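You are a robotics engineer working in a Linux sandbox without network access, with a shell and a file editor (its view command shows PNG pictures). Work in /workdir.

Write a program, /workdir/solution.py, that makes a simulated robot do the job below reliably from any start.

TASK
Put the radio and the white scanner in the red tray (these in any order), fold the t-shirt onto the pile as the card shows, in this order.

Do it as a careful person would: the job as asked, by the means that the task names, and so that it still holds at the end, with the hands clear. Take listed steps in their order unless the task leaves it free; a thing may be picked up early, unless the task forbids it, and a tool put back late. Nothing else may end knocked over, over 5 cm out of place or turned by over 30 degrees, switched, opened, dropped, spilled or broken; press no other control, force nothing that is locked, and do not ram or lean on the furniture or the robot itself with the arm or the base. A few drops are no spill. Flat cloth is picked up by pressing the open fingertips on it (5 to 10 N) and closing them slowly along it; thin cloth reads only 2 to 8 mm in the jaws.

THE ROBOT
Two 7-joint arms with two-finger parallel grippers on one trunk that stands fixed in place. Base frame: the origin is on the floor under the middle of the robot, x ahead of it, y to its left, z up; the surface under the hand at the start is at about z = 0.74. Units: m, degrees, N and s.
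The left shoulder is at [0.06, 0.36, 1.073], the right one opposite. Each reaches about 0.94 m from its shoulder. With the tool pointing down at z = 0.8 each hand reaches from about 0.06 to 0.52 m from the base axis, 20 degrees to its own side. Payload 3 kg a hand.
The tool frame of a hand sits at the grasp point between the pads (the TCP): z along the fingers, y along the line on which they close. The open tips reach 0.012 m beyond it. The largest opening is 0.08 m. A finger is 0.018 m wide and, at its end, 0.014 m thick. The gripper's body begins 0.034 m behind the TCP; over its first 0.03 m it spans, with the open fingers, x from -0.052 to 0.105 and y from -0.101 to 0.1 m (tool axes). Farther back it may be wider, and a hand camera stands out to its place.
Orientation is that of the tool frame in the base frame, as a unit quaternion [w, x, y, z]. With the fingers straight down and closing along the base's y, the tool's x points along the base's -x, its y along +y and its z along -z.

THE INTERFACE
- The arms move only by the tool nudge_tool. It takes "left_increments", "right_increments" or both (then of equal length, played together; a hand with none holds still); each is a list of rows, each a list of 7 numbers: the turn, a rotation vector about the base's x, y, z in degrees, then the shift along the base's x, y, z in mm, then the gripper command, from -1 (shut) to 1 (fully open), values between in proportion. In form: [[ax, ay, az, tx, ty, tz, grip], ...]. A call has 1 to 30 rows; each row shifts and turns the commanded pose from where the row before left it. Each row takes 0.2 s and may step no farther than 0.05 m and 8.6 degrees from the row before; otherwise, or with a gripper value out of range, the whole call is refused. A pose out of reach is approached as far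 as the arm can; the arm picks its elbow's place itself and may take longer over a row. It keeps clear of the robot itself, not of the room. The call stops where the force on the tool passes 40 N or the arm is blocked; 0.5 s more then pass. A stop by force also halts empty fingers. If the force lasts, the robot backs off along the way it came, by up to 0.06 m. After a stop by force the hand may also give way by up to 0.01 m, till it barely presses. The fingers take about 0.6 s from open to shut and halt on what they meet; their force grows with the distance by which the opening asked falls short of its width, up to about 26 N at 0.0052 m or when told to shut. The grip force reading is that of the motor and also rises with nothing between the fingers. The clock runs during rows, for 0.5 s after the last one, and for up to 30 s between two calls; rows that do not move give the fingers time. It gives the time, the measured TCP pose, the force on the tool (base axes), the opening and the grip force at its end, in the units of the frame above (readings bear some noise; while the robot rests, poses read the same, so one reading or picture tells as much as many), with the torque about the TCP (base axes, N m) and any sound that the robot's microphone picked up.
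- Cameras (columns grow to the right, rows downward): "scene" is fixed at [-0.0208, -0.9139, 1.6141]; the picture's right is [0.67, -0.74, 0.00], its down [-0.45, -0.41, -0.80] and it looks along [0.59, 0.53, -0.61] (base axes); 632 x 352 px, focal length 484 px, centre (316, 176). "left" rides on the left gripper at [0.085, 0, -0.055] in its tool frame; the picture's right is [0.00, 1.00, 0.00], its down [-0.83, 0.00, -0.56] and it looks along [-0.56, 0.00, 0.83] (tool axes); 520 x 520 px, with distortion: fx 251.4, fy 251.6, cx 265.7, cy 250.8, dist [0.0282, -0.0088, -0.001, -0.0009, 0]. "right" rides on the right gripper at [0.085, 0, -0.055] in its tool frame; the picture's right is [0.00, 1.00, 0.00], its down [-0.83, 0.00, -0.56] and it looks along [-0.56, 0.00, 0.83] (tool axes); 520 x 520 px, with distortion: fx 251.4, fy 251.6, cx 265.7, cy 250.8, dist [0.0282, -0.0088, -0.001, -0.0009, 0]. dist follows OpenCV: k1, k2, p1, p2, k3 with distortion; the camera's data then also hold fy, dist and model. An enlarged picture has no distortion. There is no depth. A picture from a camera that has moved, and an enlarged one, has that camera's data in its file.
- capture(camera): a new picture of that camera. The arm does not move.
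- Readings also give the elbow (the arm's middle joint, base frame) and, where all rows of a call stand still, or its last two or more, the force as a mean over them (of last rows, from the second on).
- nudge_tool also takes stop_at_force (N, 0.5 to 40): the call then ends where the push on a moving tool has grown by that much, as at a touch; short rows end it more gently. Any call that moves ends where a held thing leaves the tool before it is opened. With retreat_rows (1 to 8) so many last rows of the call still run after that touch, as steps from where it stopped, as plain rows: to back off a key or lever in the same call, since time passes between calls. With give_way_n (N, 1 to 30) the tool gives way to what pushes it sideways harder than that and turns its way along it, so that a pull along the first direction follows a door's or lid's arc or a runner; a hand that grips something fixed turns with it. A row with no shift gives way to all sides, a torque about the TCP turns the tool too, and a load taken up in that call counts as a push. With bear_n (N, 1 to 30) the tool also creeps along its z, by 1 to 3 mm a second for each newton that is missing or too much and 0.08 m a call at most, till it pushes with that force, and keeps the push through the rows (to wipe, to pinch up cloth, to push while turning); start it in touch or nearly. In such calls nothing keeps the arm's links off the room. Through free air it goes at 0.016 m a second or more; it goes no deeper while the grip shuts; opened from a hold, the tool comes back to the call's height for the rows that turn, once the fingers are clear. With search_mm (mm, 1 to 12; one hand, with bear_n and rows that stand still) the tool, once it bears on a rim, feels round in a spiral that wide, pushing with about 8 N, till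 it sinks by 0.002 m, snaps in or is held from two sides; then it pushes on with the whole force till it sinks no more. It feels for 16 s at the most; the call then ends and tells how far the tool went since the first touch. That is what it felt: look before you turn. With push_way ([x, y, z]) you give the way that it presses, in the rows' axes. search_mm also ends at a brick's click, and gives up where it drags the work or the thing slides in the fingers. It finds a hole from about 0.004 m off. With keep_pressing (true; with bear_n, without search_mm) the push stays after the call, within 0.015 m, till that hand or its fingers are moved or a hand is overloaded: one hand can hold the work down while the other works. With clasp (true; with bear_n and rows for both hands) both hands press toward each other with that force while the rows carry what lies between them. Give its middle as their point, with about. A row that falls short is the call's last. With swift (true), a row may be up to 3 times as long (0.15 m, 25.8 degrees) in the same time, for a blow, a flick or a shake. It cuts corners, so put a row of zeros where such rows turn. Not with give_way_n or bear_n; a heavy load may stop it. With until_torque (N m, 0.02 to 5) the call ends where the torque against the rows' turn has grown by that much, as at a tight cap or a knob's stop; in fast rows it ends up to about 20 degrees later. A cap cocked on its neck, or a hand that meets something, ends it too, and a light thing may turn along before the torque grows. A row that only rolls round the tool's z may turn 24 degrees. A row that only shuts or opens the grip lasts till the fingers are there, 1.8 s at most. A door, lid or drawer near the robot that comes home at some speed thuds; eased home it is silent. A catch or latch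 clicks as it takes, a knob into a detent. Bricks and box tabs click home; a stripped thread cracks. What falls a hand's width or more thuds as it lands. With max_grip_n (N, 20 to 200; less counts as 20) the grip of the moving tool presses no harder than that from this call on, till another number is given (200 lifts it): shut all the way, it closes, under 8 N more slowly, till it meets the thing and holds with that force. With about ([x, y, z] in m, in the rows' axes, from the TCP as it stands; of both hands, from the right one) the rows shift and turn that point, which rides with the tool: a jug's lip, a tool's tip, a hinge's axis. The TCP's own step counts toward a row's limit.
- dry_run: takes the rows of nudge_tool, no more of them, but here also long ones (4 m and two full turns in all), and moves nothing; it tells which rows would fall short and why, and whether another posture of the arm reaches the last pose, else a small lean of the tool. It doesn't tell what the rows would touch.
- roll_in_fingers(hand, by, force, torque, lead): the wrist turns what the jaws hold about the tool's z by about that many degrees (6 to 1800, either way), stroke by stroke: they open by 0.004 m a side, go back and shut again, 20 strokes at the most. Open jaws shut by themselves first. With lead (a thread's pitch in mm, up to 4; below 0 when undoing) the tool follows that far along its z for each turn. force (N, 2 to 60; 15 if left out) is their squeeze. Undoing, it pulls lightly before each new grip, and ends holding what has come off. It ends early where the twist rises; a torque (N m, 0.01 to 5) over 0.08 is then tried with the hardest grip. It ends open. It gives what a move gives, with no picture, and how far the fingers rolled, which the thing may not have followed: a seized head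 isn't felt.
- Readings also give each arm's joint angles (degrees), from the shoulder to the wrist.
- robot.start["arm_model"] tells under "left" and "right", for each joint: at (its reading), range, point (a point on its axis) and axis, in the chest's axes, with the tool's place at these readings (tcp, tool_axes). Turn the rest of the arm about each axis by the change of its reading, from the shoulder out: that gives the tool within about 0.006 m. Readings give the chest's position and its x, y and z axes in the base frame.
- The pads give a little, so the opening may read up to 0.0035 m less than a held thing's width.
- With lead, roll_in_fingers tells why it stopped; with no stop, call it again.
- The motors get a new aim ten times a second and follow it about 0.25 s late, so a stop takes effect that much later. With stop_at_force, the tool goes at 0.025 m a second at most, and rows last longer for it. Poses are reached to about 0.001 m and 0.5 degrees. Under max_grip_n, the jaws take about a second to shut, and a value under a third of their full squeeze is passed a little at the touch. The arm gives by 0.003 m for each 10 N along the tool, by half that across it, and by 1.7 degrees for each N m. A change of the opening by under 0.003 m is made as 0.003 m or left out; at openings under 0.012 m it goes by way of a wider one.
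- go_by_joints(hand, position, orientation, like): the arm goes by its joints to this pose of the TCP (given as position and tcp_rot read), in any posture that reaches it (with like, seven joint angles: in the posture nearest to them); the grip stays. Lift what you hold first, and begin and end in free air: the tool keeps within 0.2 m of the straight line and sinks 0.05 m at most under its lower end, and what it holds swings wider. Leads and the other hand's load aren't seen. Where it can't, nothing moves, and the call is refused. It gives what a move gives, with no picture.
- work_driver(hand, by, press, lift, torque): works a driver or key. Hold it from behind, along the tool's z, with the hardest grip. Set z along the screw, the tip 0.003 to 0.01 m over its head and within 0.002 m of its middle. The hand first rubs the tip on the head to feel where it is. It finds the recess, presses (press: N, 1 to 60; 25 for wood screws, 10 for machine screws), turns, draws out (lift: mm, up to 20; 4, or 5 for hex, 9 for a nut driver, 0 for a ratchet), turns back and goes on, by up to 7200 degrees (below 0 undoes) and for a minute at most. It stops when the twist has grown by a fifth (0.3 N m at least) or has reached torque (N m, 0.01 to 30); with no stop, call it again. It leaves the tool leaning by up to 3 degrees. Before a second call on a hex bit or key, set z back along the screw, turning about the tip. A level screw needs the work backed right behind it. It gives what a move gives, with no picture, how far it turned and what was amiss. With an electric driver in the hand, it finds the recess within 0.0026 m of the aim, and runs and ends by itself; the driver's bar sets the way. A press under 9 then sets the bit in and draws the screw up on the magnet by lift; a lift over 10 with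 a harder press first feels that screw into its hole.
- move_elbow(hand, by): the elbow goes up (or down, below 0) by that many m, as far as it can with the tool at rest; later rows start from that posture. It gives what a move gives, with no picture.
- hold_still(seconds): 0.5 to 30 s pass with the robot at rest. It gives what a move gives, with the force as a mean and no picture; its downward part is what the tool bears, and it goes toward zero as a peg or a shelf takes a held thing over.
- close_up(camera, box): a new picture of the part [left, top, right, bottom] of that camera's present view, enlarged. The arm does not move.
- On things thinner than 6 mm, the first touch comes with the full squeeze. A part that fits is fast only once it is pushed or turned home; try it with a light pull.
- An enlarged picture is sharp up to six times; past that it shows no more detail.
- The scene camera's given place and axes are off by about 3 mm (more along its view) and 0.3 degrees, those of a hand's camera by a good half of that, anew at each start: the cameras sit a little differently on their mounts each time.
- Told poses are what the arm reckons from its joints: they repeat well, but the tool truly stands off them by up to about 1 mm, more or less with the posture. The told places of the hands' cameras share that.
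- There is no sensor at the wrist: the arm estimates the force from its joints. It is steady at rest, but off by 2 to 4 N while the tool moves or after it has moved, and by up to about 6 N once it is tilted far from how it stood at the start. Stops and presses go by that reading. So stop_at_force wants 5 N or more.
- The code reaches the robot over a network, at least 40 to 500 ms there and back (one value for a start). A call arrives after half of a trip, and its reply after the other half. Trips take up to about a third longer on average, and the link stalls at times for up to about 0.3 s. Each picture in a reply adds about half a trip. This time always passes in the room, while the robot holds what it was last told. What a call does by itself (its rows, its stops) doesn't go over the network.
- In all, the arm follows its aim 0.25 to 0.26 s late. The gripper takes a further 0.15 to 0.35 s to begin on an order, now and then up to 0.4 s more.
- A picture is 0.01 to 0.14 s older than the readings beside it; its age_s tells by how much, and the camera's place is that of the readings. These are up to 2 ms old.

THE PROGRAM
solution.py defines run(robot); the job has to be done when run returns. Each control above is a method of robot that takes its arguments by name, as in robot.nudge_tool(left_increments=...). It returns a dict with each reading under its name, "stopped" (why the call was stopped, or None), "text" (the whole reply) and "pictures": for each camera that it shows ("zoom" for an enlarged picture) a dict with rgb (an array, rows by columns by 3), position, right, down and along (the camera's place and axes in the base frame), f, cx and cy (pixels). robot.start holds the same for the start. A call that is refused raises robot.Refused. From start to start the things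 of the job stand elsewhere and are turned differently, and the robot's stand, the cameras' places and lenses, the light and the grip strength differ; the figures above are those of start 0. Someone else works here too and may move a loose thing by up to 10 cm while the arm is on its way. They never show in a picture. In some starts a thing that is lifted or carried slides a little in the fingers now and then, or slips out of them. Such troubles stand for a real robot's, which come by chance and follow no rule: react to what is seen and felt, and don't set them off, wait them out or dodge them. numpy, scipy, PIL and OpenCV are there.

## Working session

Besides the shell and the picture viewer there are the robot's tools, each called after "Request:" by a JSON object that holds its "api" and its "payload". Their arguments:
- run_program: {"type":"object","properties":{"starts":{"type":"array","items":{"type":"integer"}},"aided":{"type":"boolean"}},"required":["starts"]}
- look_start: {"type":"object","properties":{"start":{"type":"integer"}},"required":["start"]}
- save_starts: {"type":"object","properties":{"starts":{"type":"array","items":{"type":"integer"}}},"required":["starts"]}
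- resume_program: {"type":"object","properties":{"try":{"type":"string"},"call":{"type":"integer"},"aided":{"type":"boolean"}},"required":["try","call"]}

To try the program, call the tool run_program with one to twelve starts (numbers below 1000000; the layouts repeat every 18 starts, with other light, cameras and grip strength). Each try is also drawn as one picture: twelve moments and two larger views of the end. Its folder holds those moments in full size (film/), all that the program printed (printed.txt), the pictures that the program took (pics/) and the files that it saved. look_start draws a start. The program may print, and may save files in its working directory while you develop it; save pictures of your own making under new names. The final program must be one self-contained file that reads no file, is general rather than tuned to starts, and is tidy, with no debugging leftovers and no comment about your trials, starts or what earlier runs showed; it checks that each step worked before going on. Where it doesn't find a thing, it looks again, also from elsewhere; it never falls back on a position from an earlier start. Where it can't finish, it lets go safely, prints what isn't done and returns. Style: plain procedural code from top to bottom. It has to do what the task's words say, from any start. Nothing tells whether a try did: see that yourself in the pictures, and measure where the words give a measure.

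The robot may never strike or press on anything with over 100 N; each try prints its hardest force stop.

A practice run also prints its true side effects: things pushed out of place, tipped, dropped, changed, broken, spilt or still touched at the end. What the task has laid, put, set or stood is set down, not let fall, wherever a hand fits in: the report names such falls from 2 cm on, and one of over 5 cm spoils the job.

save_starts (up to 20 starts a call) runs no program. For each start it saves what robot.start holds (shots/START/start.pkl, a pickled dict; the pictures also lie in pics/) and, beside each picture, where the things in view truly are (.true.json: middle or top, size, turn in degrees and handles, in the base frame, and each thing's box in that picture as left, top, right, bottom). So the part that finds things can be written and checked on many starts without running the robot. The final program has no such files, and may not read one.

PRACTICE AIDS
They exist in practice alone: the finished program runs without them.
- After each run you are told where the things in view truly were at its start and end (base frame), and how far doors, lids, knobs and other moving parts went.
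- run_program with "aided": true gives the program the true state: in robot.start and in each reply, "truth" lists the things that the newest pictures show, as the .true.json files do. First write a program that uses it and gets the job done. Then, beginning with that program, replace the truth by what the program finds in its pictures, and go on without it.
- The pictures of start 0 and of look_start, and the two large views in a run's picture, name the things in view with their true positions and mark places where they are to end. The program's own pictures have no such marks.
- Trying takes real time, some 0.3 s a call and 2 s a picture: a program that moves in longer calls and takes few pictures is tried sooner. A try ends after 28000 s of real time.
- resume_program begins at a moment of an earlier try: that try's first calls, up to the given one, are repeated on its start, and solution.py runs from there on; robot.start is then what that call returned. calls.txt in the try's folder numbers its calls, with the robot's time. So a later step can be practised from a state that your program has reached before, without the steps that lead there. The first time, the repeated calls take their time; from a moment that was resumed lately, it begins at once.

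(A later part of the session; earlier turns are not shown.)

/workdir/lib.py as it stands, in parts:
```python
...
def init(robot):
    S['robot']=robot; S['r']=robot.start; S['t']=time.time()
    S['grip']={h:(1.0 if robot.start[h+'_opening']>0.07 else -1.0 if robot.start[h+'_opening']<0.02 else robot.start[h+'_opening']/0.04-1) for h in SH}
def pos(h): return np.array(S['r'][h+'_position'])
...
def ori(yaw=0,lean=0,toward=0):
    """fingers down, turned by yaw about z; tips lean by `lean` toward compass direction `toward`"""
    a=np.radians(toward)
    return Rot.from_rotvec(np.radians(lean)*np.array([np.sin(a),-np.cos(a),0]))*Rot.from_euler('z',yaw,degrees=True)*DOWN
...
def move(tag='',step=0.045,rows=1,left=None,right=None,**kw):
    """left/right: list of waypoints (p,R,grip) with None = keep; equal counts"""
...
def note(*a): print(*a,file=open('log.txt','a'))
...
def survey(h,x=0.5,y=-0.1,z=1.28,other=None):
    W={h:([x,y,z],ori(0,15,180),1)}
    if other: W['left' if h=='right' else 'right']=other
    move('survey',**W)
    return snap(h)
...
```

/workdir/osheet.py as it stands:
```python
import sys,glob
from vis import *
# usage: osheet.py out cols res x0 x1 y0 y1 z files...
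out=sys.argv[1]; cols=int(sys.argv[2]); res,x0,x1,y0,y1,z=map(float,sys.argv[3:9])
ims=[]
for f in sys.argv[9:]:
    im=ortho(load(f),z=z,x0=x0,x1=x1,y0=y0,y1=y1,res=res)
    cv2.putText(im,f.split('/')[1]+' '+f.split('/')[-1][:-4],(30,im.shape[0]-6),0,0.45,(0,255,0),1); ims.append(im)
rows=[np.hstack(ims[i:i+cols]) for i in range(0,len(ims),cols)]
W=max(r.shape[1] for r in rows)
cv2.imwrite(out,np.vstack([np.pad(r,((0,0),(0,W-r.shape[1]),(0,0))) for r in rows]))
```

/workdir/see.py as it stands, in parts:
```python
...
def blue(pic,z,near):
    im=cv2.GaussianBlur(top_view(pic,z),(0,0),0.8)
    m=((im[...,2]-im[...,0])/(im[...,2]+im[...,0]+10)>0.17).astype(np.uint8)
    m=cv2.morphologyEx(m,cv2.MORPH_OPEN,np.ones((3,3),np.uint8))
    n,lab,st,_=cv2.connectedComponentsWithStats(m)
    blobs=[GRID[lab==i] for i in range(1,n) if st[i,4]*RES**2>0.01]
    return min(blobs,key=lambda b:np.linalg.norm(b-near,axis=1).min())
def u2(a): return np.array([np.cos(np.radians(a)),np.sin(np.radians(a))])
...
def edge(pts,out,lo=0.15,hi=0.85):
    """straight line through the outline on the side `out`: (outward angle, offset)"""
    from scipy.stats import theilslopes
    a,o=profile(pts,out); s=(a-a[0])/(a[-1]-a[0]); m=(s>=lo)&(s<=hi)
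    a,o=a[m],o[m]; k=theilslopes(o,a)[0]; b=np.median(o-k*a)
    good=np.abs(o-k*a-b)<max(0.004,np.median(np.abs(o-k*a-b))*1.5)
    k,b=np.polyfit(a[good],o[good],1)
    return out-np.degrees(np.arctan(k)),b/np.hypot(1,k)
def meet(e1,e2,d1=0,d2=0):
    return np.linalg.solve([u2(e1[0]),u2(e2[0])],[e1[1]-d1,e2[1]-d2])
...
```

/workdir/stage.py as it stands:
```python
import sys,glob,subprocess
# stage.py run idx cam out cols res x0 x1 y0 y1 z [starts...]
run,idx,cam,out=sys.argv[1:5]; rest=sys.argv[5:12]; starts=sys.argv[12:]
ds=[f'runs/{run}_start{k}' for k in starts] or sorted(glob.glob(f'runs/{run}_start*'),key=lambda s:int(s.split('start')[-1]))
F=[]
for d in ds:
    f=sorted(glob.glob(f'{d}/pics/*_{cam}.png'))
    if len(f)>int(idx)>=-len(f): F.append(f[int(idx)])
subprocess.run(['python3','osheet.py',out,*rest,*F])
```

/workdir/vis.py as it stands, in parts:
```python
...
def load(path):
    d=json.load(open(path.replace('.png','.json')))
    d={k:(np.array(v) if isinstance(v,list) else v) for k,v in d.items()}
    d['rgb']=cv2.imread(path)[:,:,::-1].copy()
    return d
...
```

```bash
cd /workdir; cp exp.py exp011.py; cat > exp.py <<'E'
import os, itertools
def P(xy,z): return [xy[0],xy[1],z]
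def pile_at(c,z=0.772):
    pts=blue(survey('right',x=c[0]+0.1,y=c[1],z=1.22),z,c)
    a=(edge(pts,90)[0]+edge(pts,270)[0]+edge(pts,180)[0]-540)/3
    l,r,n=edge(pts,a+90),edge(pts,a+270),edge(pts,a+180)
    q=(meet(n,l)+meet(n,r))/2; L=(pts@u2(a)).max()-q@u2(a); c=q+u2(a)*L/2
    W=np.linalg.norm(meet(n,l,0.17)-meet(n,r,0.17))
    note('pile',c.round(4),round(a,1),round(L,4),round(W,4))
    return c,a,L,W
def run(robot):
    init(robot)
    k=(int(os.getcwd().split('start')[-1])//18)%12
    (lean,z),step=list(itertools.product(((0,0.760),(0,0.7555),(30,0.757),(15,0.7565)),(0.02,0.01,0.005)))[k]
    note(lean,z,step)
    c=np.array([0.5,-0.62])
    for i in range(8):
        c,a,L,W=pile_at(c)
        sgn=1 if i%2==0 else -1
        s=u2(a+90)*sgn; q=c-s*(W/2+0.009); R=ori(a+90,lean,a+90*sgn); goal=np.array([0.5,-0.62+(0.07 if sgn>0 else -0.05)])
        d=goal-c
        move('behind',right=[(P(q-s*0.025,0.95),R,1),(P(q-s*0.025,0.78),),(P(q-s*0.025,z),)])
        r=move('slide',right=[(P(q+d,z),)],step=step)
        p=pos('right')[:2]
        move('off',right=[(P(p-s*0.02,z+0.003),),(P(p-s*0.03,0.88),)])
        c=goal
E
cat lib.py see.py exp.py > solution.py
```

```text
(no output)
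```

Request:
{"api": "run_program", "payload": {"starts": [0,18,36,54,72,90,108,126,144,162,180,198], "aided": true}}

```text
start 0: the program ran to its end; ended at 93 s after 40 calls; force stops 4, the hardest at 40 N; side effects: none; picture: runs/012_start0/film.png
truly, at the start (base frame, m): radio middle [0.536, 0.11, 0.753], turned 100.0 degrees; red tray top [0.52, 0.37, 0.744], turned -90.0 degrees; white scanner middle [0.646, 0.198, 0.751], turned 91.0 degrees; blue t-shirt middle [0.598, -0.207, 0.762], its own corners (two of the hem, then the upper outer ends) [[0.565, -0.283, 0.743], [0.381, -0.166, 0.742], [0.73, 0.066, 0.748], [0.513, -0.348, 0.741]], the middle of its top edge [0.802, -0.24, 0.742], 37% lying open; red tray middle [0.52, 0.37, 0.755], turned -90.0 degrees
truly, at the end (base frame, m): radio middle [0.536, 0.11, 0.753], turned 100.0 degrees; red tray top [0.52, 0.37, 0.744], turned -90.0 degrees; white scanner middle [0.646, 0.198, 0.751], turned 91.0 degrees; blue t-shirt middle [0.597, -0.208, 0.761], its own corners (two of the hem, then the upper outer ends) [[0.565, -0.283, 0.743], [0.381, -0.166, 0.742], [0.73, 0.066, 0.748], [0.513, -0.348, 0.741]], the middle of its top edge [0.802, -0.24, 0.742], 37% lying open; folded blue t-shirt middle [0.5, -0.614, 0.769], turned -88.0 degrees; folded blue t-shirt middle [0.517, -0.61, 0.749], turned -88.0 degrees; red tray middle [0.52, 0.37, 0.755], turned -90.0 degrees; folding card middle [0.872, -0.647, 0.873], turned -91.0 degrees

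start 18: the program ran to its end; ended at 93 s after 40 calls; force stops 4, the hardest at 40 N; side effects: none; picture: runs/012_start18/film.png
truly, at the start (base frame, m): radio middle [0.536, 0.11, 0.753], turned 100.0 degrees; red tray top [0.52, 0.37, 0.744], turned -90.0 degrees; white scanner middle [0.646, 0.198, 0.751], turned 91.0 degrees; blue t-shirt middle [0.598, -0.207, 0.762], its own corners (two of the hem, then the upper outer ends) [[0.565, -0.283, 0.743], [0.381, -0.166, 0.742], [0.73, 0.066, 0.748], [0.513, -0.348, 0.741]], the middle of its top edge [0.802, -0.24, 0.742], 37% lying open; red tray middle [0.52, 0.37, 0.755], turned -90.0 degrees
truly, at the end (base frame, m): radio middle [0.536, 0.11, 0.753], turned 100.0 degrees; red tray top [0.52, 0.37, 0.744], turned -90.0 degrees; white scanner middle [0.646, 0.198, 0.751], turned 91.0 degrees; blue t-shirt middle [0.597, -0.208, 0.761], its own corners (two of the hem, then the upper outer ends) [[0.565, -0.283, 0.743], [0.381, -0.166, 0.742], [0.73, 0.066, 0.748], [0.514, -0.349, 0.741]], the middle of its top edge [0.802, -0.24, 0.742], 37% lying open; folded blue t-shirt middle [0.504, -0.582, 0.769], turned -86.0 degrees; folded blue t-shirt middle [0.52, -0.575, 0.749], turned -86.0 degrees; red tray middle [0.52, 0.37, 0.755], turned -90.0 degrees

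start 36: the program ran to its end; ended at 129 s after 44 calls; force stops 0; side effects: cs pile was pushed out of place; picture: runs/012_start36/film.png
truly, at the start (base frame, m): radio middle [0.536, 0.11, 0.753], turned 100.0 degrees; red tray top [0.52, 0.37, 0.744], turned -90.0 degrees; white scanner middle [0.646, 0.198, 0.751], turned 91.0 degrees; blue t-shirt middle [0.598, -0.207, 0.762], its own corners (two of the hem, then the upper outer ends) [[0.565, -0.283, 0.743], [0.381, -0.166, 0.742], [0.73, 0.066, 0.748], [0.513, -0.348, 0.741]], the middle of its top edge [0.802, -0.24, 0.742], 37% lying open; red tray middle [0.52, 0.37, 0.755], turned -90.0 degrees
truly, at the end (base frame, m): radio middle [0.536, 0.11, 0.753], turned 100.0 degrees; red tray top [0.52, 0.37, 0.744], turned -90.0 degrees; white scanner middle [0.646, 0.198, 0.751], turned 91.0 degrees; blue t-shirt middle [0.598, -0.208, 0.761], its own corners (two of the hem, then the upper outer ends) [[0.565, -0.283, 0.743], [0.381, -0.166, 0.742], [0.73, 0.066, 0.748], [0.514, -0.349, 0.741]], the middle of its top edge [0.802, -0.24, 0.742], 37% lying open; folded blue t-shirt middle [0.514, -0.674, 0.769], turned -88.0 degrees; red tray middle [0.52, 0.37, 0.755], turned -90.0 degrees; folding card middle [0.872, -0.647, 0.873], turned -91.0 degrees

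start 54: the program ran to its end; ended at 84 s after 40 calls; force stops 4, the hardest at 40 N; side effects: none; picture: runs/012_start54/film.png
truly, at the start (base frame, m): radio middle [0.536, 0.109, 0.753], turned 100.0 degrees; red tray top [0.52, 0.37, 0.744], turned -90.0 degrees; white scanner middle [0.646, 0.198, 0.751], turned 91.0 degrees; blue t-shirt middle [0.598, -0.207, 0.762], its own corners (two of the hem, then the upper outer ends) [[0.565, -0.284, 0.743], [0.381, -0.167, 0.742], [0.73, 0.066, 0.748], [0.513, -0.348, 0.741]], the middle of its top edge [0.802, -0.241, 0.742], 37% lying open; red tray middle [0.52, 0.37, 0.755], turned -90.0 degrees
truly, at the end (base frame, m): radio middle [0.536, 0.109, 0.753], turned 100.0 degrees; red tray top [0.52, 0.37, 0.744], turned -90.0 degrees; white scanner middle [0.646, 0.198, 0.751], turned 91.0 degrees; blue t-shirt middle [0.597, -0.208, 0.761], its own corners (two of the hem, then the upper outer ends) [[0.565, -0.284, 0.743], [0.381, -0.167, 0.742], [0.73, 0.066, 0.748], [0.516, -0.347, 0.745]], the middle of its top edge [0.802, -0.241, 0.742], 37% lying open; folded blue t-shirt middle [0.5, -0.587, 0.769], turned -88.0 degrees; folded blue t-shirt middle [0.517, -0.582, 0.749], turned -88.0 degrees; red tray middle [0.52, 0.37, 0.755], turned -90.0 degrees

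start 72: the program ran to its end; ended at 93 s after 40 calls; force stops 4, the hardest at 40 N; side effects: cs pile was pushed out of place; picture: runs/012_start72/film.png
truly, at the start (base frame, m): radio middle [0.536, 0.109, 0.753], turned 100.0 degrees; red tray top [0.52, 0.37, 0.744], turned -90.0 degrees; white scanner middle [0.646, 0.198, 0.751], turned 91.0 degrees; blue t-shirt middle [0.598, -0.207, 0.762], its own corners (two of the hem, then the upper outer ends) [[0.565, -0.284, 0.743], [0.381, -0.167, 0.742], [0.73, 0.066, 0.748], [0.513, -0.348, 0.741]], the middle of its top edge [0.802, -0.241, 0.742], 37% lying open; red tray middle [0.52, 0.37, 0.755], turned -90.0 degrees
truly, at the end (base frame, m): radio middle [0.536, 0.109, 0.753], turned 100.0 degrees; red tray top [0.52, 0.37, 0.744], turned -90.0 degrees; white scanner middle [0.646, 0.198, 0.751], turned 91.0 degrees; blue t-shirt middle [0.597, -0.208, 0.761], its own corners (two of the hem, then the upper outer ends) [[0.565, -0.284, 0.743], [0.381, -0.167, 0.742], [0.73, 0.066, 0.748], [0.514, -0.347, 0.741]], the middle of its top edge [0.802, -0.241, 0.742], 37% lying open; folded blue t-shirt middle [0.494, -0.569, 0.769], turned -84.0 degrees; folded blue t-shirt middle [0.51, -0.559, 0.749], turned -84.0 degrees; red tray middle [0.52, 0.37, 0.755], turned -90.0 degrees

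start 90: the program ran to its end; ended at 117 s after 41 calls; force stops 2, the hardest at 40 N; side effects: none; picture: runs/012_start90/film.png
truly, at the start (base frame, m): radio middle [0.536, 0.109, 0.753], turned 100.0 degrees; red tray top [0.52, 0.37, 0.744], turned -90.0 degrees; white scanner middle [0.646, 0.198, 0.751], turned 91.0 degrees; blue t-shirt middle [0.598, -0.207, 0.762], its own corners (two of the hem, then the upper outer ends) [[0.565, -0.284, 0.743], [0.381, -0.167, 0.742], [0.73, 0.066, 0.748], [0.513, -0.348, 0.741]], the middle of its top edge [0.802, -0.241, 0.742], 37% lying open; red tray middle [0.52, 0.37, 0.755], turned -90.0 degrees
truly, at the end (base frame, m): radio middle [0.536, 0.109, 0.753], turned 100.0 degrees; red tray top [0.52, 0.37, 0.744], turned -90.0 degrees; white scanner middle [0.646, 0.198, 0.751], turned 91.0 degrees; blue t-shirt middle [0.597, -0.21, 0.76], its own corners (two of the hem, then the upper outer ends) [[0.565, -0.284, 0.742], [0.381, -0.167, 0.742], [0.73, 0.066, 0.748], [0.513, -0.348, 0.741]], the middle of its top edge [0.802, -0.241, 0.742], 37% lying open; folded blue t-shirt middle [0.497, -0.623, 0.769], turned -87.0 degrees; folded blue t-shirt middle [0.512, -0.617, 0.749], turned -87.0 degrees; red tray middle [0.52, 0.37, 0.755], turned -90.0 degrees; folding card middle [0.872, -0.647, 0.873], turned -91.0 degrees

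start 108: the program ran to its end; ended at 86 s after 40 calls; force stops 3, the hardest at 40 N; side effects: cs pile was pushed out of place; picture: runs/012_start108/film.png
truly, at the start (base frame, m): radio middle [0.536, 0.109, 0.753], turned 100.0 degrees; red tray top [0.52, 0.37, 0.744], turned -90.0 degrees; white scanner middle [0.646, 0.198, 0.751], turned 91.0 degrees; blue t-shirt middle [0.598, -0.207, 0.762], its own corners (two of the hem, then the upper outer ends) [[0.565, -0.284, 0.743], [0.381, -0.167, 0.742], [0.73, 0.066, 0.748], [0.513, -0.348, 0.741]], the middle of its top edge [0.802, -0.241, 0.742], 37% lying open; red tray middle [0.52, 0.37, 0.755], turned -90.0 degrees
truly, at the end (base frame, m): radio middle [0.536, 0.109, 0.753], turned 100.0 degrees; red tray top [0.52, 0.37, 0.744], turned -90.0 degrees; white scanner middle [0.646, 0.198, 0.751], turned 91.0 degrees; blue t-shirt middle [0.557, -0.287, 0.766], its own corners (two of the hem, then the upper outer ends) [[0.558, -0.321, 0.742], [0.347, -0.335, 0.753], [0.533, -0.064, 0.75], [0.52, -0.362, 0.741]], the middle of its top edge [0.788, -0.235, 0.745], 29% lying open; folded blue t-shirt middle [0.495, -0.546, 0.769], turned -80.0 degrees; folded blue t-shirt middle [0.509, -0.532, 0.749], turned -82.0 degrees; red tray middle [0.52, 0.37, 0.755], turned -90.0 degrees

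start 126: the program ran to its end; ended at 112 s after 40 calls; force stops 2, the hardest at 40 N; side effects: cs pile was pushed out of place; picture: runs/012_start126/film.png
truly, at the start (base frame, m): radio middle [0.536, 0.11, 0.753], turned 100.0 degrees; red tray top [0.52, 0.37, 0.744], turned -90.0 degrees; white scanner middle [0.646, 0.198, 0.751], turned 91.0 degrees; blue t-shirt middle [0.598, -0.207, 0.762], its own corners (two of the hem, then the upper outer ends) [[0.565, -0.283, 0.743], [0.381, -0.166, 0.742], [0.73, 0.066, 0.748], [0.513, -0.348, 0.741]], the middle of its top edge [0.802, -0.24, 0.742], 37% lying open; red tray middle [0.52, 0.37, 0.755], turned -90.0 degrees
truly, at the end (base frame, m): radio middle [0.536, 0.11, 0.753], turned 100.0 degrees; red tray top [0.52, 0.37, 0.744], turned -90.0 degrees; white scanner middle [0.646, 0.198, 0.751], turned 91.0 degrees; blue t-shirt middle [0.551, -0.299, 0.768], its own corners (two of the hem, then the upper outer ends) [[0.558, -0.319, 0.746], [0.361, -0.353, 0.749], [0.484, -0.259, 0.76], [0.521, -0.363, 0.741]], the middle of its top edge [0.763, -0.229, 0.763], 21% lying open; folded blue t-shirt middle [0.493, -0.545, 0.769], turned -80.0 degrees; folded blue t-shirt middle [0.506, -0.532, 0.749], turned -82.0 degrees; red tray middle [0.52, 0.37, 0.755], turned -90.0 degrees

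start 144: the program ran to its end; ended at 137 s after 45 calls; force stops 0; side effects: cs pile was pushed out of place; picture: runs/012_start144/film.png
truly, at the start (base frame, m): radio middle [0.536, 0.109, 0.753], turned 100.0 degrees; red tray top [0.52, 0.37, 0.744], turned -90.0 degrees; white scanner middle [0.646, 0.198, 0.751], turned 91.0 degrees; blue t-shirt middle [0.598, -0.207, 0.762], its own corners (two of the hem, then the upper outer ends) [[0.565, -0.284, 0.743], [0.381, -0.167, 0.742], [0.73, 0.066, 0.748], [0.513, -0.348, 0.741]], the middle of its top edge [0.802, -0.241, 0.742], 37% lying open; red tray middle [0.52, 0.37, 0.755], turned -90.0 degrees
truly, at the end (base frame, m): radio middle [0.536, 0.109, 0.753], turned 100.0 degrees; red tray top [0.52, 0.37, 0.744], turned -90.0 degrees; white scanner middle [0.646, 0.198, 0.751], turned 91.0 degrees; blue t-shirt middle [0.532, -0.356, 0.774], its own corners (two of the hem, then the upper outer ends) [[0.533, -0.363, 0.772], [0.364, -0.397, 0.741], [0.466, -0.294, 0.756], [0.51, -0.389, 0.741]], the middle of its top edge [0.722, -0.229, 0.742], 21% lying open; folded blue t-shirt middle [0.504, -0.544, 0.749], turned -83.0 degrees; folded blue t-shirt middle [0.49, -0.565, 0.769], turned -82.0 degrees; red tray middle [0.52, 0.37, 0.755], turned -90.0 degrees

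start 162: the program ran to its end; ended at 92 s after 40 calls; force stops 2, the hardest at 40 N; side effects: cs pile was pushed out of place; picture: runs/012_start162/film.png
truly, at the start (base frame, m): radio middle [0.536, 0.11, 0.753], turned 100.0 degrees; red tray top [0.52, 0.37, 0.744], turned -90.0 degrees; white scanner middle [0.646, 0.198, 0.751], turned 91.0 degrees; blue t-shirt middle [0.598, -0.207, 0.762], its own corners (two of the hem, then the upper outer ends) [[0.565, -0.283, 0.743], [0.381, -0.166, 0.742], [0.73, 0.066, 0.748], [0.513, -0.348, 0.741]], the middle of its top edge [0.802, -0.24, 0.742], 37% lying open; red tray middle [0.52, 0.37, 0.755], turned -90.0 degrees
truly, at the end (base frame, m): radio middle [0.536, 0.11, 0.753], turned 100.0 degrees; red tray top [0.52, 0.37, 0.744], turned -90.0 degrees; white scanner middle [0.646, 0.198, 0.751], turned 91.0 degrees; blue t-shirt middle [0.566, -0.279, 0.764], its own corners (two of the hem, then the upper outer ends) [[0.561, -0.314, 0.743], [0.373, -0.291, 0.742], [0.591, -0.014, 0.75], [0.521, -0.359, 0.741]], the middle of its top edge [0.79, -0.238, 0.747], 31% lying open; red tray middle [0.52, 0.37, 0.755], turned -90.0 degrees

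start 180: the program ran to its end; ended at 105 s after 40 calls; force stops 0; side effects: cs pile was pushed out of place; picture: runs/012_start180/film.png
truly, at the start (base frame, m): radio middle [0.536, 0.11, 0.753], turned 100.0 degrees; red tray top [0.52, 0.37, 0.744], turned -90.0 degrees; white scanner middle [0.646, 0.198, 0.751], turned 91.0 degrees; blue t-shirt middle [0.598, -0.207, 0.762], its own corners (two of the hem, then the upper outer ends) [[0.565, -0.283, 0.743], [0.381, -0.166, 0.742], [0.73, 0.066, 0.748], [0.513, -0.348, 0.741]], the middle of its top edge [0.802, -0.24, 0.742], 37% lying open; red tray middle [0.52, 0.37, 0.755], turned -90.0 degrees
truly, at the end (base frame, m): radio middle [0.536, 0.11, 0.753], turned 100.0 degrees; red tray top [0.52, 0.37, 0.744], turned -90.0 degrees; white scanner middle [0.646, 0.198, 0.751], turned 91.0 degrees; blue t-shirt middle [0.564, -0.28, 0.765], its own corners (two of the hem, then the upper outer ends) [[0.563, -0.316, 0.743], [0.375, -0.293, 0.742], [0.581, -0.019, 0.75], [0.519, -0.365, 0.741]], the middle of its top edge [0.788, -0.244, 0.761], 30% lying open; red tray middle [0.52, 0.37, 0.755], turned -90.0 degrees

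start 198: the program ran to its end; ended at 131 s after 43 calls; force stops 0; side effects: cs pile was pushed out of place; picture: runs/012_start198/film.png
truly, at the start (base frame, m): radio middle [0.536, 0.109, 0.753], turned 100.0 degrees; red tray top [0.52, 0.37, 0.744], turned -90.0 degrees; white scanner middle [0.646, 0.198, 0.751], turned 91.0 degrees; blue t-shirt middle [0.598, -0.207, 0.762], its own corners (two of the hem, then the upper outer ends) [[0.565, -0.284, 0.743], [0.381, -0.167, 0.742], [0.73, 0.066, 0.748], [0.513, -0.348, 0.741]], the middle of its top edge [0.802, -0.241, 0.742], 37% lying open; red tray middle [0.52, 0.37, 0.755], turned -90.0 degrees
truly, at the end (base frame, m): radio middle [0.536, 0.109, 0.753], turned 100.0 degrees; red tray top [0.52, 0.37, 0.744], turned -90.0 degrees; white scanner middle [0.646, 0.198, 0.751], turned 91.0 degrees; blue t-shirt middle [0.566, -0.283, 0.765], its own corners (two of the hem, then the upper outer ends) [[0.562, -0.316, 0.744], [0.384, -0.378, 0.742], [0.569, -0.035, 0.75], [0.519, -0.359, 0.741]], the middle of its top edge [0.79, -0.237, 0.742], 30% lying open; folded blue t-shirt middle [0.494, -0.545, 0.769], turned -80.0 degrees; folded blue t-shirt middle [0.506, -0.536, 0.749], turned -82.0 degrees; red tray middle [0.52, 0.37, 0.755], turned -90.0 degrees
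```

```bash
cd /workdir; for k in 0 18 36 54 72 90 108 126 144 162 180 198; do echo "=== $k $(head -1 runs/012_start$k/log.txt)"; grep -E "^(slide|pile|behind|   SH)" runs/012_start$k/log.txt | sed -E 's/l \[[^]]*\] F\[[^]]*\] o[0-9.]* //; s/t=.*real=[0-9]* //; s/stopped in row ([0-9]+).*/STOP\1/; s/ o0.0[0-9]*//' | grep -v "^behind.*[^0-9]$" | head -9| cut -c1-130 | paste -sd' ' | sed 's/  */ /g'; done
```

```text
=== 0 0 0.76 0.02
pile [ 0.4983 -0.6231] -0.6 0.354 0.2753 slide r [ 0.498 -0.696 0.76 ] F[-0.7, -0.6, -0.1] pile [ 0.4976 -0.5444] 1.0 0.3544 0.2738 slide r [ 0.495 -0.408 0.76 ] F[-2.1, -1.6, 1.1] STOP4 pile [ 0.498 -0.5602] 1.2 0.3532 0.2738 slide r [ 0.504 -0.696 0.76 ] F[0.2, -1.5, 1.9] pile [ 0.4969 -0.5456] 2.4 0.3531 0.2734 slide r [ 0.494 -0.469 0.761] F[-1.6, -1.0, 1.7] STOP7 pile [ 0.5009 -0.6225] 1.9 0.354 0.2736
=== 18 0 0.76 0.01
pile [ 0.4958 -0.6222] -0.6 0.3551 0.2767 slide r [ 0.499 -0.698 0.76 ] F[-1.7, -1.9, -0.8] pile [ 0.4964 -0.5465] 1.1 0.3541 0.2745 slide r [ 0.496 -0.438 0.76 ] F[-2.6, 2.3, 1.8] STOP8 pile [ 0.5002 -0.5877] 1.9 0.3552 0.275 slide r [ 0.505 -0.697 0.759] F[-1.8, -3.6, 1.5] pile [ 0.4956 -0.5455] 3.5 0.3545 0.2744 slide r [ 0.489 -0.463 0.76 ] F[-2.3, 1.5, 0.6] STOP11 pile [ 0.5011 -0.6128] 3.2 0.3548 0.2748
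=== 36 0 0.76 0.005
pile [ 0.4994 -0.6236] -0.5 0.352 0.2735 slide r [ 0.498 -0.696 0.76 ] F[0.7, -1.0, -0.6] pile [ 0.497 -0.546] 1.3 0.3511 0.2711 slide r [ 0.497 -0.527 0.759] F[-0.5, 1.1, -0.6] pile [ 0.5033 -0.6795] 1.6 0.35 0.2714 slide r [ 0.505 -0.703 0.76 ] F[0.3, -0.6, 0.0] slide r [ 0.505 -0.692 0.76 ] F[-0.1, -1.4, -0.5] pile [ 0.4992 -0.5435] 2.8 0.3514 0.2714 slide r [ 0.494 -0.52 0.76 ] F[-0.3, 2.7, 0.4] 
=== 54 0 0.7555 0.02
pile [ 0.4955 -0.6251] -0.8 0.3513 0.2728 slide r [ 0.498 -0.695 0.756] F[-1.6, -4.2, 3.6] pile [ 0.4959 -0.5448] 1.0 0.3501 0.2712 slide r [ 0.494 -0.399 0.756] F[-0.7, -0.1, 0.1] STOP3 pile [ 0.4959 -0.5533] 1.1 0.3498 0.2715 slide r [ 0.502 -0.696 0.756] F[-0.7, -3.8, 1.5] pile [ 0.4951 -0.5472] 1.7 0.3504 0.2707 slide r [ 0.492 -0.422 0.756] F[-0.6, 0.2, 0.9] STOP4 pile [ 0.4985 -0.5786] 1.6 0.3513 0.2713
=== 72 0 0.7555 0.01
pile [ 0.5015 -0.6268] -0.5 0.3559 0.2765 slide r [ 0.498 -0.697 0.756] F[0.3, -3.1, -0.8] pile [ 0.4949 -0.5487] 1.9 0.3547 0.2747 slide r [ 0.491 -0.431 0.755] F[-1.5, -0.4, -0.6] STOP7 pile [ 0.4989 -0.5882] 2.9 0.3557 0.2746 slide r [ 0.508 -0.697 0.756] F[-1.0, -4.3, 1.0] pile [ 0.496 -0.5513] 3.9 0.3558 0.2745 slide r [ 0.487 -0.452 0.756] F[-0.2, 0.6, -1.4] STOP9 pile [ 0.4963 -0.6086] 3.9 0.3552 0.2747
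=== 90 0 0.7555 0.005
pile [ 0.4991 -0.6229] -0.6 0.3553 0.2762 slide r [ 0.499 -0.699 0.756] F[0.3, -4.4, 2.0] pile [ 0.4953 -0.5469] 1.6 0.354 0.2742 slide r [ 0.496 -0.522 0.756] F[-0.7, 3.3, 1.5] pile [ 0.5001 -0.675 ] 2.0 0.3553 0.2745 slide r [ 0.507 -0.699 0.756] F[0.9, -2.9, 1.7] slide r [ 0.506 -0.695 0.756] F[0.3, -3.5, 0.7] pile [ 0.4952 -0.544 ] 3.4 0.3545 0.2742 slide r [ 0.488 -0.462 0.755] F[1.2, -1.2, 0.3] STOP20
=== 108 30 0.757 0.02
pile [ 0.4974 -0.6247] -0.5 0.348 0.2702 slide r [ 0.498 -0.694 0.757] F[0.4, -3.4, -0.5] pile [ 0.4964 -0.5459] 1.9 0.3481 0.2703 slide r [ 0.49 -0.386 0.757] F[-0.2, 1.4, 1.2] STOP3 pile [ 0.4955 -0.5534] 2.9 0.3482 0.2691 slide r [ 0.507 -0.695 0.758] F[0.1, -3.3, -0.3] pile [ 0.4964 -0.5454] 3.4 0.3483 0.2697 slide r [ 0.487 -0.407 0.758] F[0.2, 1.5, 1.0] STOP4 pile [ 0.5003 -0.572 ] 4.9 0.3477 0.2686
=== 126 30 0.757 0.01
pile [ 0.4976 -0.6255] -0.5 0.3518 0.2739 slide r [ 0.499 -0.696 0.757] F[0.0, -2.2, 1.0] pile [ 0.4962 -0.5488] 1.6 0.3521 0.2729 slide r [ 0.494 -0.434 0.757] F[0.1, -0.1, -0.5] STOP8 pile [ 0.5 -0.5975] 3.3 0.3521 0.2719 slide r [ 0.509 -0.695 0.757] F[0.0, -0.3, 0.1] pile [ 0.494 -0.5494] 5.8 0.3523 0.2735 slide r [ 0.48 -0.442 0.756] F[-0.8, 0.5, -0.5] STOP8 pile [ 0.5007 -0.6042] 7.6 0.3518 0.2722
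=== 144 30 0.757 0.005
pile [ 0.4973 -0.6234] -0.6 0.3521 0.2741 slide r [ 0.499 -0.697 0.757] F[1.5, -0.6, 3.4] pile [ 0.4948 -0.5479] 1.4 0.3513 0.2734 slide r [ 0.498 -0.524 0.757] F[0.8, 4.3, 0.8] pile [ 0.5019 -0.6821] 3.0 0.3522 0.2728 slide r [ 0.508 -0.705 0.757] F[0.0, -0.9, 4.1] slide r [ 0.508 -0.696 0.758] F[3.7, -0.9, 2.6] pile [ 0.4912 -0.5464] 5.6 0.353 0.2729 slide r [ 0.486 -0.52 0.757] F[1.2, 4.7, 1.7] 
=== 162 15 0.7565 0.02
pile [ 0.4971 -0.6223] -0.6 0.3565 0.2772 slide r [ 0.498 -0.697 0.756] F[-1.6, -3.1, 1.2] pile [ 0.4945 -0.5462] 1.9 0.3558 0.2752 slide r [ 0.49 -0.416 0.756] F[-0.8, -1.1, 0.7] STOP4 pile [ 0.4955 -0.5703] 2.9 0.3558 0.2757 slide r [ 0.507 -0.697 0.756] F[-0.4, -3.5, 1.2] pile [ 0.4928 -0.5465] 5.0 0.3562 0.2747 slide r [ 0.486 -0.506 0.756] F[0.1, 0.8, 0.1] STOP8 pile [ 0.5038 -0.6586] 6.5 0.3553 0.2749
=== 180 15 0.7565 0.01
pile [ 0.498 -0.6198] -0.4 0.353 0.2741 slide r [ 0.499 -0.696 0.757] F[-1.1, -0.8, -1.1] pile [ 0.4963 -0.5428] 1.9 0.3524 0.2721 slide r [ 0.495 -0.526 0.755] F[0.1, 0.9, -1.3] pile [ 0.5016 -0.6761] 2.7 0.352 0.2719 slide r [ 0.507 -0.696 0.756] F[1.1, 0.5, -1.6] pile [ 0.4911 -0.5435] 5.5 0.3527 0.2723 slide r [ 0.486 -0.527 0.755] F[0.6, 2.6, 0.4] pile [ 0.5052 -0.6777] 6.7 0.3528 0.2724
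=== 198 15 0.7565 0.005
pile [ 0.4898 -0.6228] -0.8 0.3544 0.2751 slide r [ 0.497 -0.696 0.758] F[0.7, -3.4, 0.7] pile [ 0.4901 -0.5465] 1.3 0.3528 0.2731 slide r [ 0.498 -0.525 0.756] F[1.2, 1.2, -0.6] pile [ 0.4942 -0.6775] 2.4 0.3541 0.2732 slide r [ 0.505 -0.7 0.757] F[0.4, -2.9, -0.5] slide r [ 0.505 -0.696 0.757] F[0.4, -3.7, -1.2] pile [ 0.4866 -0.5466] 4.5 0.3535 0.2737 slide r [ 0.489 -0.524 0.758] F[1.3, 1.5, 0.0] 
```

```bash
cd /workdir
python osheet.py tmp/a.png 3 0.001 0.25 0.75 -0.68 -0.18 0.79 $(ls runs/011_start54/pics/*_right.png | sed -n '6p;7p') $(ls runs/011_start90/pics/*_right.png | sed -n '7p'); python stage.py 011 3 right tmp/s3.png 4 0.0025 0.33 0.83 -0.5 0.37 0.746
```

```text
(no output)
```

View /workdir/tmp/a.png

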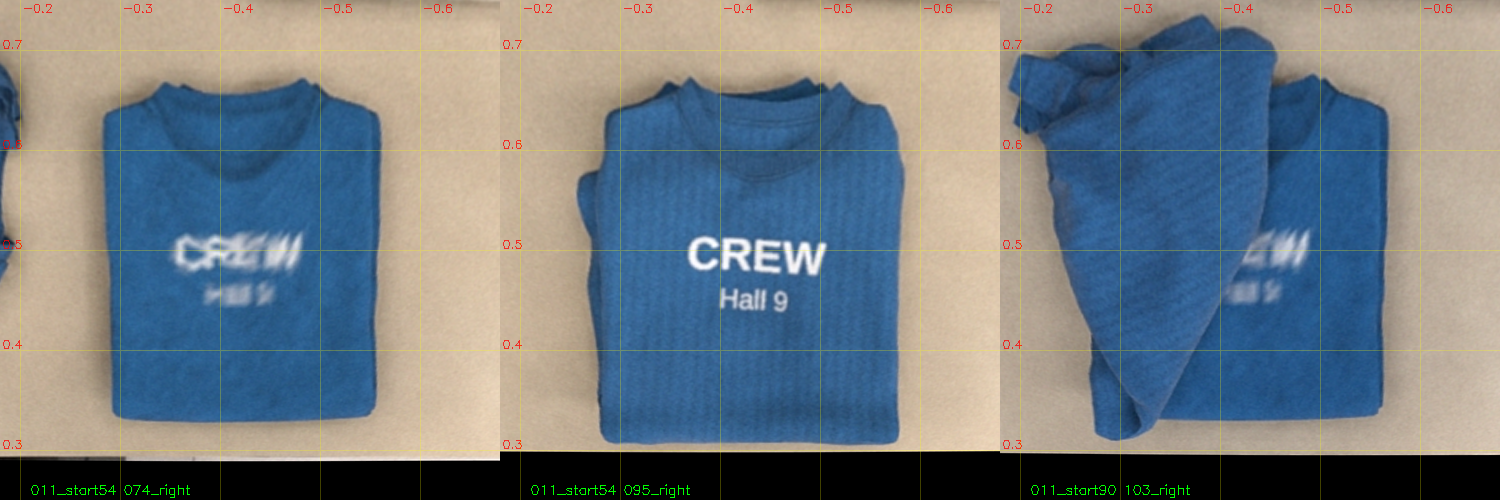

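View /workdir/tmp/s3.png

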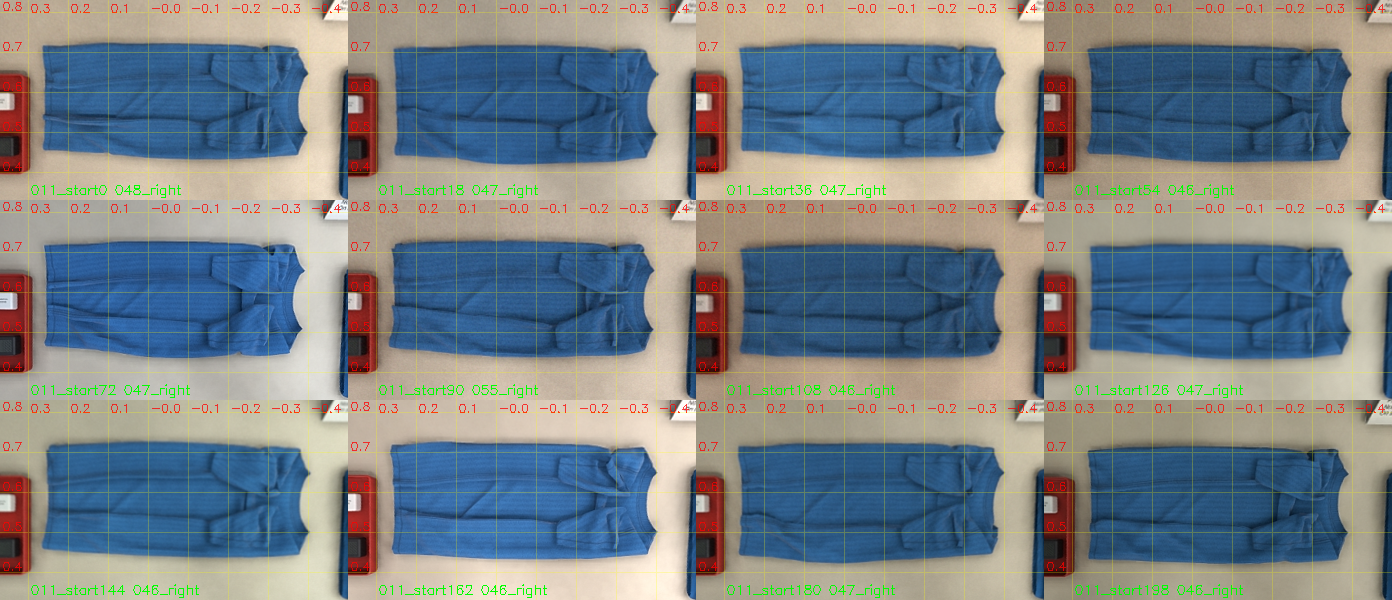

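```bash
cd /workdir; sed -n '/^import os/,$p' runs/010_start0/solution.py | head -70; head -c 1500 runs/010_start0/log.txt; grep -E "^(over|pinch|lean|drag|land|raise|place|   SH)" runs/011_start90/log.txt | tail -18 | cut -c1-200; grep -E "^(over|pinch|lean|drag|land|raise|place|   SH)" runs/011_start126/log.txt | sed -n '11,26p' | cut -c1-200
```

```text
import os, itertools
def P(xy,z): return [xy[0],xy[1],z]
def run(robot):
    init(robot)
    k=(int(os.getcwd().split('start')[-1])//18)%12
    dz=0.09
    pL=np.array([0.68,0.23]); pR=np.array([0.465,0.23]); e=np.array([0,1.])
    move('over',left=[([0.55,0.35,1.0],ori(-90),-1),(P(pL,0.88),ori(-180))],right=[([0.5,-0.1,1.0],ori(0),-1),(P(pR-[0,0.25],0.92),)])
    RL=ori(-180,25,-90); RR=ori(0,20,90)
    move('lean',left=[(P(pL,0.785+dz),RL)],right=[(P(pR,0.785+dz),RR)])
    move('drag',left=[(P(pL+e*0.15,1.03),)],right=[(P(pR+e*0.15,1.03),)])
    move('back',left=[(P(pL-e*0.17,0.97),)],right=[(P(pR-e*0.17,0.97),)])
    RL2,RR2=[(RL,RR),(ori(-180,10,-40),ori(0,20,60)),(ori(-180,20,-20),ori(0,25,40)),(ori(-180,0,-40),ori(0,20,90))][k]
    for y in (-0.05,-0.1,-0.15,-0.2):
        move('land',left=[([pL[0],y,0.87],RL2)],right=[([pR[0],y,0.87],RR2)])
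        note(S['r']['left_joint angles'],S['r']['right_joint angles'])
    note(S['r']['text'])
    move('clear',left=[([0.6,0.2,1.0],ori(-90)),([0.45,0.25,1.0],ori(0))],right=[([0.5,-0.2,1.0],ori(0)),([0.65,-0.05,1.0],ori(0))])
    yl,yr=[(0,0),(0,180),(90,90),(0,0)][k]
    if k==1: move('turn',right=([0.65,-0.05,1.0],ori(90)))
    RL=ori(yl); RR=ori(yr,10,35)
    move('corners',left=([0.465,0.15,0.86],RL),right=([0.68,0.15,0.86],RR))
    move('raise',left=([0.465,0.0,1.16],),right=([0.68,0.0,1.16],))
    c=np.array([0.57,0.0]); d=np.array([0.69,-0.36]); Wl=[];Wr=[]
    for t in (0.25,0.5,0.75,1):
        m=c+(d-c)*t; u=u2(-90*t)*0.11
        Wl.append((P(m-u,1.16),ori(yl-90*t,45*t,-40))); Wr.append((P(m+u,1.16),ori(yr-90*t,15,0)))
    move('swing',left=Wl,right=Wr)
    note(S['r']['left_joint angles'],S['r']['right_joint angles']); snap('scene')
    move('place',left=[([0.55,-0.25,1.03],ori(yl-90,25,-40)),([0.33,-0.25,0.88],ori(yl-90,15,0))],right=[([0.55,-0.47,1.03],),([0.33,-0.47,0.88],)])
    note(S['r']['left_joint angles'],S['r']['right_joint angles']); snap('scene')
over         t=5.5 real=4 l [0.68 0.23 0.88] F[-2.7, 2.9, 0.7] o0.0000 r [ 0.464 -0.02   0.92 ] F[-0.9, 0.3, 1.5] o0.0000 
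lean         t=7.8 real=5 l [0.68  0.23  0.875] F[-2.7, 1.1, 1.9] o0.0000 r [0.465 0.23  0.875] F[-2.2, -1.4, 0.9] o0.0000 
drag         t=9.7 real=6 l [0.68  0.379 1.03 ] F[-1.4, -0.5, -0.3] o0.0000 r [0.466 0.379 1.031] F[-0.1, -0.9, 0.5] o0.0000 
back         t=13.0 real=8 l [0.68  0.062 0.969] F[-3.0, 1.1, 1.6] o0.0000 r [0.465 0.062 0.969] F[0.2, 1.2, 0.0] o0.0000 
land         t=15.4 real=10 l [ 0.68  -0.051  0.87 ] F[-2.5, 1.8, 1.8] o0.0000 r [ 0.465 -0.05   0.87 ] F[-0.3, 0.3, 1.5] o0.0000 
[11.9, 45.6, 22.8, 89.8, 10.2, 35.6, -161.1] [14.3, 12.7, 22.7, 140.8, 36.5, 19.1, 2.3]
land         t=16.8 real=11 l [ 0.68 -0.1   0.87] F[-5.2, 1.1, 2.0] o0.0000 r [ 0.465 -0.101  0.87 ] F[1.6, -0.6, 2.4] o0.0000 
[16.9, 50.1, 21.9, 81.5, 8.1, 38.5, -156.1] [9.5, 9.1, 22.6, 144.9, 41.1, 20.8, -6.2]
land         t=18.9 real=12 l [ 0.68 -0.15  0.87] F[-2.8, 1.8, 0.3] o0.0000 r [ 0.465 -0.151  0.87 ] F[-2.2, -1.0, -0.4] o0.0000 
[22.4, 55.6, 20.8, 71.6, 5.8, 40.6, -151.5] [5.6, 6.0, 20.8, 148.1, 43.5, 23.3, -14.1]
land         t=20.9 real=14 l [ 0.681 -0.201  0.87 ] F[-2.0, 1.9, 3.9] o0.0000 r [ 0.464 -0.2    0.871] F[0.4, 1.3, -0.1] o0.0000 
[28.3, 63.8, 19.6, 56.0, 3.6, 46.6, -147.2] [2.0, 3.3, 18.1, 150.8, 44.8, 25.6, -20.5]
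clock: 20.9
left_position: [0.6809, -0.2007, 0.8701]
left_tcp_rot: [0.216, 0.976, 0.001, 0.001]
left_wrist_force: [-2.0, 1.9, 3.9]
left_drag         t=126.3 real=750 l [0.69 0.06 0.97] F[-0.4, -0.8, 1.3] o0.0054 r [0.487 0.064 0.968] F[-0.1, 0.4, -0.6] o0.0036 
land         t=128.7 real=788 l [ 0.688 -0.075  0.869] F[-0.8, -2.3, -1.5] o0.0054 r [ 0.488 -0.086  0.86 ] F[0.0, -0.3, 0.8] o0.0036 
   SHORT 0.115 left hand out of reach, approached as far as the arm can: row 7 (row 7: joint 1 at its end (1 is at the shoulder); short by 0.016 m and 2.0 degrees)
   SHORT 0.087 left hand out of reach, approached as far as the arm can: row 1 (row 1: joint 1 at its end (1 is at the shoulder); short by 0.021 m and 0.0 degrees)
   SHORT 0.016 right hand out of reach, approached as far as the arm can: row 12 (row 12: the arm is stretched; short by 0.015 m and 1.0 degrees)
over         t=151.4 real=836 l [0.476 0.158 0.9  ] F[0.0, -0.4, 0.3] o0.0549 r [ 0.681 -0.151  1.   ] F[0.1, -0.5, 1.4] o0.0549 
pinch near   t=152.9 real=843 l [0.475 0.158 0.765] F[-0.5, 0.3, 1.4] o0.0549 r [ 0.68  -0.151  1.   ] F[0.1, -0.9, -0.1] o0.0549 
pinch press  t=153.9 real=855 l [0.476 0.157 0.76 ] F[-1.8, 1.7, 7.4] o0.0546 r [ 0.68  -0.151  1.   ] F[-0.1, -1.0, 0.4] o0.0549 
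pinch shut   t=155.5 real=878 l [0.476 0.156 0.76 ] F[-0.5, 0.6, 5.9] o0.0069 r [ 0.68  -0.151  1.   ] F[0.0, -1.1, 0.3] o0.0549 
lean         t=158.7 real=914 l [0.475 0.157 0.772] F[0.5, -0.3, -0.3] o0.0066 r [0.699 0.149 0.84 ] F[0.4, -0.4, 0.9] o0.0549 
pinch near   t=159.8 real=928 l [0.476 0.157 0.772] F[0.5, -0.1, 0.0] o0.0066 r [0.697 0.151 0.775] F[0.6, 0.4, 0.5] o0.0549 
   SHORT 0.010 right hand out of reach, approached as far as the arm can: row 2 (row 2: the arm would meet the other arm; short by 0.009 m and 0.0 degrees) | stops so far: 1, the hardest at 40 N
pinch press  t=161.4 real=948 l [0.476 0.157 0.772] F[0.5, -0.2, 0.0] o0.0066 r [0.697 0.153 0.775] F[0.5, -0.4, -0.3] o0.0549 
   SHORT 0.017 right hand out of reach, approached as far as the arm can: row 1 (row 1: the arm would meet the other arm; short by 0.015 m and 0.0 degrees) | stops so far: 1, the hardest at 40 N
pinch shut   t=162.8 real=964 l [0.476 0.157 0.772] F[0.7, -0.1, 0.0] o0.0066 r [0.697 0.153 0.774] F[-0.7, -0.7, 1.4] o0.0000 
raise        t=171.6 real=1090 l [ 0.664 -0.283  1.169] F[-1.2, -1.4, -3.7] o0.0060 r [ 0.697 -0.518  1.17 ] F[0.4, -0.8, 0.3] o0.0000 
   SHORT 0.041 left hand out of reach, approached as far as the arm can: row 29 (row 29: the arm is stretched; short by 0.016 m and 4.0 degrees) | stops so far: 1, the hardest at 40 N
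place        t=177.6 real=1159 l [ 0.334 -0.313  0.808] F[2.7, -1.0, 3.6] o0.0069 r [ 0.334 -0.542  0.804] F[0.4, -1.1, 0.3] o0.0000 
over         t=100.3 real=571 l [0.684 0.236 0.88 ] F[0.2, 0.9, -0.9] o0.0450 r [ 0.489 -0.009  0.92 ] F[0.6, -0.2, 0.0] o0.0450 
pinch near   t=101.8 real=576 l [0.684 0.237 0.763] F[0.8, 0.5, -0.5] o0.0450 r [ 0.489 -0.009  0.92 ] F[0.5, 1.1, 0.5] o0.0450 
pinch press  t=103.1 real=588 l [0.684 0.236 0.757] F[-0.9, 1.1, 4.3] o0.0450 r [ 0.489 -0.009  0.92 ] F[0.3, 1.1, 0.8] o0.0450 
pinch shut   t=106.5 real=625 l [0.684 0.235 0.757] F[0.9, -1.3, 3.3] o0.0036 r [ 0.489 -0.009  0.92 ] F[-0.1, 1.0, 0.5] o0.0450 
lean         t=109.5 real=660 l [0.684 0.237 0.784] F[0.7, -2.4, -0.5] o0.0036 r [0.489 0.219 0.831] F[-0.6, 0.7, 0.0] o0.0450 
pinch near   t=111.6 real=680 l [0.684 0.237 0.784] F[0.6, -1.7, -1.0] o0.0036 r [0.487 0.241 0.764] F[0.4, 0.2, 0.8] o0.0450 
pinch press  t=112.8 real=692 l [0.684 0.237 0.784] F[0.8, -1.7, -1.2] o0.0036 r [0.487 0.24  0.762] F[-1.2, 1.9, 9.0] o0.0447 
pinch shut   t=114.3 real=711 l [0.684 0.237 0.784] F[1.1, -2.2, -1.0] o0.0036 r [0.488 0.24  0.759] F[-0.1, -0.1, 4.7] o0.0024 
drag         t=120.2 real=782 l [0.68  0.053 0.97 ] F[1.4, -0.8, -2.0] o0.0036 r [0.483 0.056 0.97 ] F[0.3, 1.0, -0.2] o0.0024 
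land         t=125.6 real=856 l [ 0.675 -0.144  0.788] F[1.4, -0.4, 1.3] o0.0036 r [ 0.478 -0.141  0.787] F[0.4, 0.7, -0.7] o0.0024 
   SHORT 0.010 left hand out of reach, approached as far as the arm can: row 11 (row 11: the arm would meet the other arm; short by 0.009 m and 0.0 degrees) | right hand out of reach, approached as fa
   SHORT 0.084 left hand out of reach, approached as far as the arm can: row 1 (row 1: the arm would meet the other arm; short by 0.013 m and 0.0 degrees)
   SHORT 0.016 right hand out of reach, approached as far as the arm can: row 12 (row 12: the arm is stretched; short by 0.016 m and 1.0 degrees)
over         t=154.7 real=954 l [0.445 0.134 0.9  ] F[-0.2, -0.9, -2.2] o0.0297 r [ 0.68  -0.149  1.001] F[0.6, 1.4, 1.4] o0.0300 
pinch near   t=156.3 real=960 l [0.447 0.134 0.765] F[0.3, -0.7, 0.1] o0.0297 r [ 0.68  -0.149  1.001] F[-0.9, 0.5, 0.5] o0.0300 
pinch press  t=157.6 real=973 l [0.446 0.134 0.761] F[-0.7, -0.7, 5.5] o0.0294 r [ 0.68  -0.149  1.001] F[-0.3, 1.0, -0.3] o0.0300 
```

```bash
cd /workdir; python - <<'E'
import pickle,pprint
s=pickle.load(open('shots/0/start.pkl','rb'))
print(s.keys()); pprint.pprint(s['arm_model'],width=200,compact=True)
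E
```

```text
dict_keys(['stopped', 'text', 'clock', 'left_position', 'left_tcp_rot', 'left_wrist_force', 'left_ft_torque', 'left_opening', 'left_grip_force', 'left_joint angles', 'left_elbow', 'right_position', 'right_tcp_rot', 'right_wrist_force', 'right_ft_torque', 'right_opening', 'right_grip_force', 'right_joint angles', 'right_elbow', 'chest position', 'chest axes', 'pictures', 'arm_model'])
{'left': {'at': [3.86, -8.28, 3.71, 134.57, 0.67, 53.71, 7.13],
          'axis': [[0.0, 0.0, -1.0], [0.0673, 0.9977, 0.0], [0.1437, -0.0097, -0.9896], [0.1311, 0.9913, 0.0093], [-0.7997, 0.1002, 0.592], [0.1242, 0.9923, -0.0001], [0.0002, 0.0001, 1.0]],
          'point': [[0.06, 0.36, 0.0], [0.06, 0.36, 0.0], [0.0146, 0.3631, 0.3127], [0.0955, 0.3523, 0.3246], [0.4509, 0.3068, 0.1637], [0.4509, 0.3068, 0.1637], [0.5382, 0.2958, 0.0567]],
          'range': [[-164.0, 164.0], [-99.0, 99.0], [-164.0, 164.0], [6.0, 174.0], [-164.0, 164.0], [-33.0, 179.0], [-209.0, 119.0]],
          'slides': [False, False, False, False, False, False, False],
          'tcp': [0.5382, 0.2958, -0.0433],
          'tool_axes': [[-1.0, 0.0001, 0.0002], [0.0001, 1.0, -0.0001], [-0.0002, -0.0001, -1.0]]},
 'right': {'at': [20.98, -5.01, 5.07, 117.83, 0.45, 67.16, 25.89],
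           'axis': [[0.0, 0.0, 1.0], [-0.3581, 0.9337, 0.0], [-0.0815, -0.0313, 0.9962], [-0.439, 0.8985, -0.0077], [0.8293, 0.4019, -0.3882], [-0.4362, 0.8998, -0.0005], [0.0001, -0.0005, -1.0]],
           'point': [[0.06, -0.36, 0.0], [0.06, -0.36, 0.0], [0.0342, -0.3699, 0.3148], [0.1081, -0.3337, 0.322], [0.4551, -0.1648, 0.2489], [0.4551, -0.1648, 0.2489], [0.5342, -0.1265, 0.1419]],
           'range': [[-164.0, 164.0], [-99.0, 99.0], [-164.0, 164.0], [6.0, 174.0], [-164.0, 164.0], [-33.0, 179.0], [-209.0, 119.0]],
           'slides': [False, False, False, False, False, False, False],
           'tcp': [0.5343, -0.1266, 0.0419],
           'tool_axes': [[-1.0, 0.0004, -0.0001], [0.0004, 1.0, -0.0005], [0.0001, -0.0005, -1.0]]}}
```

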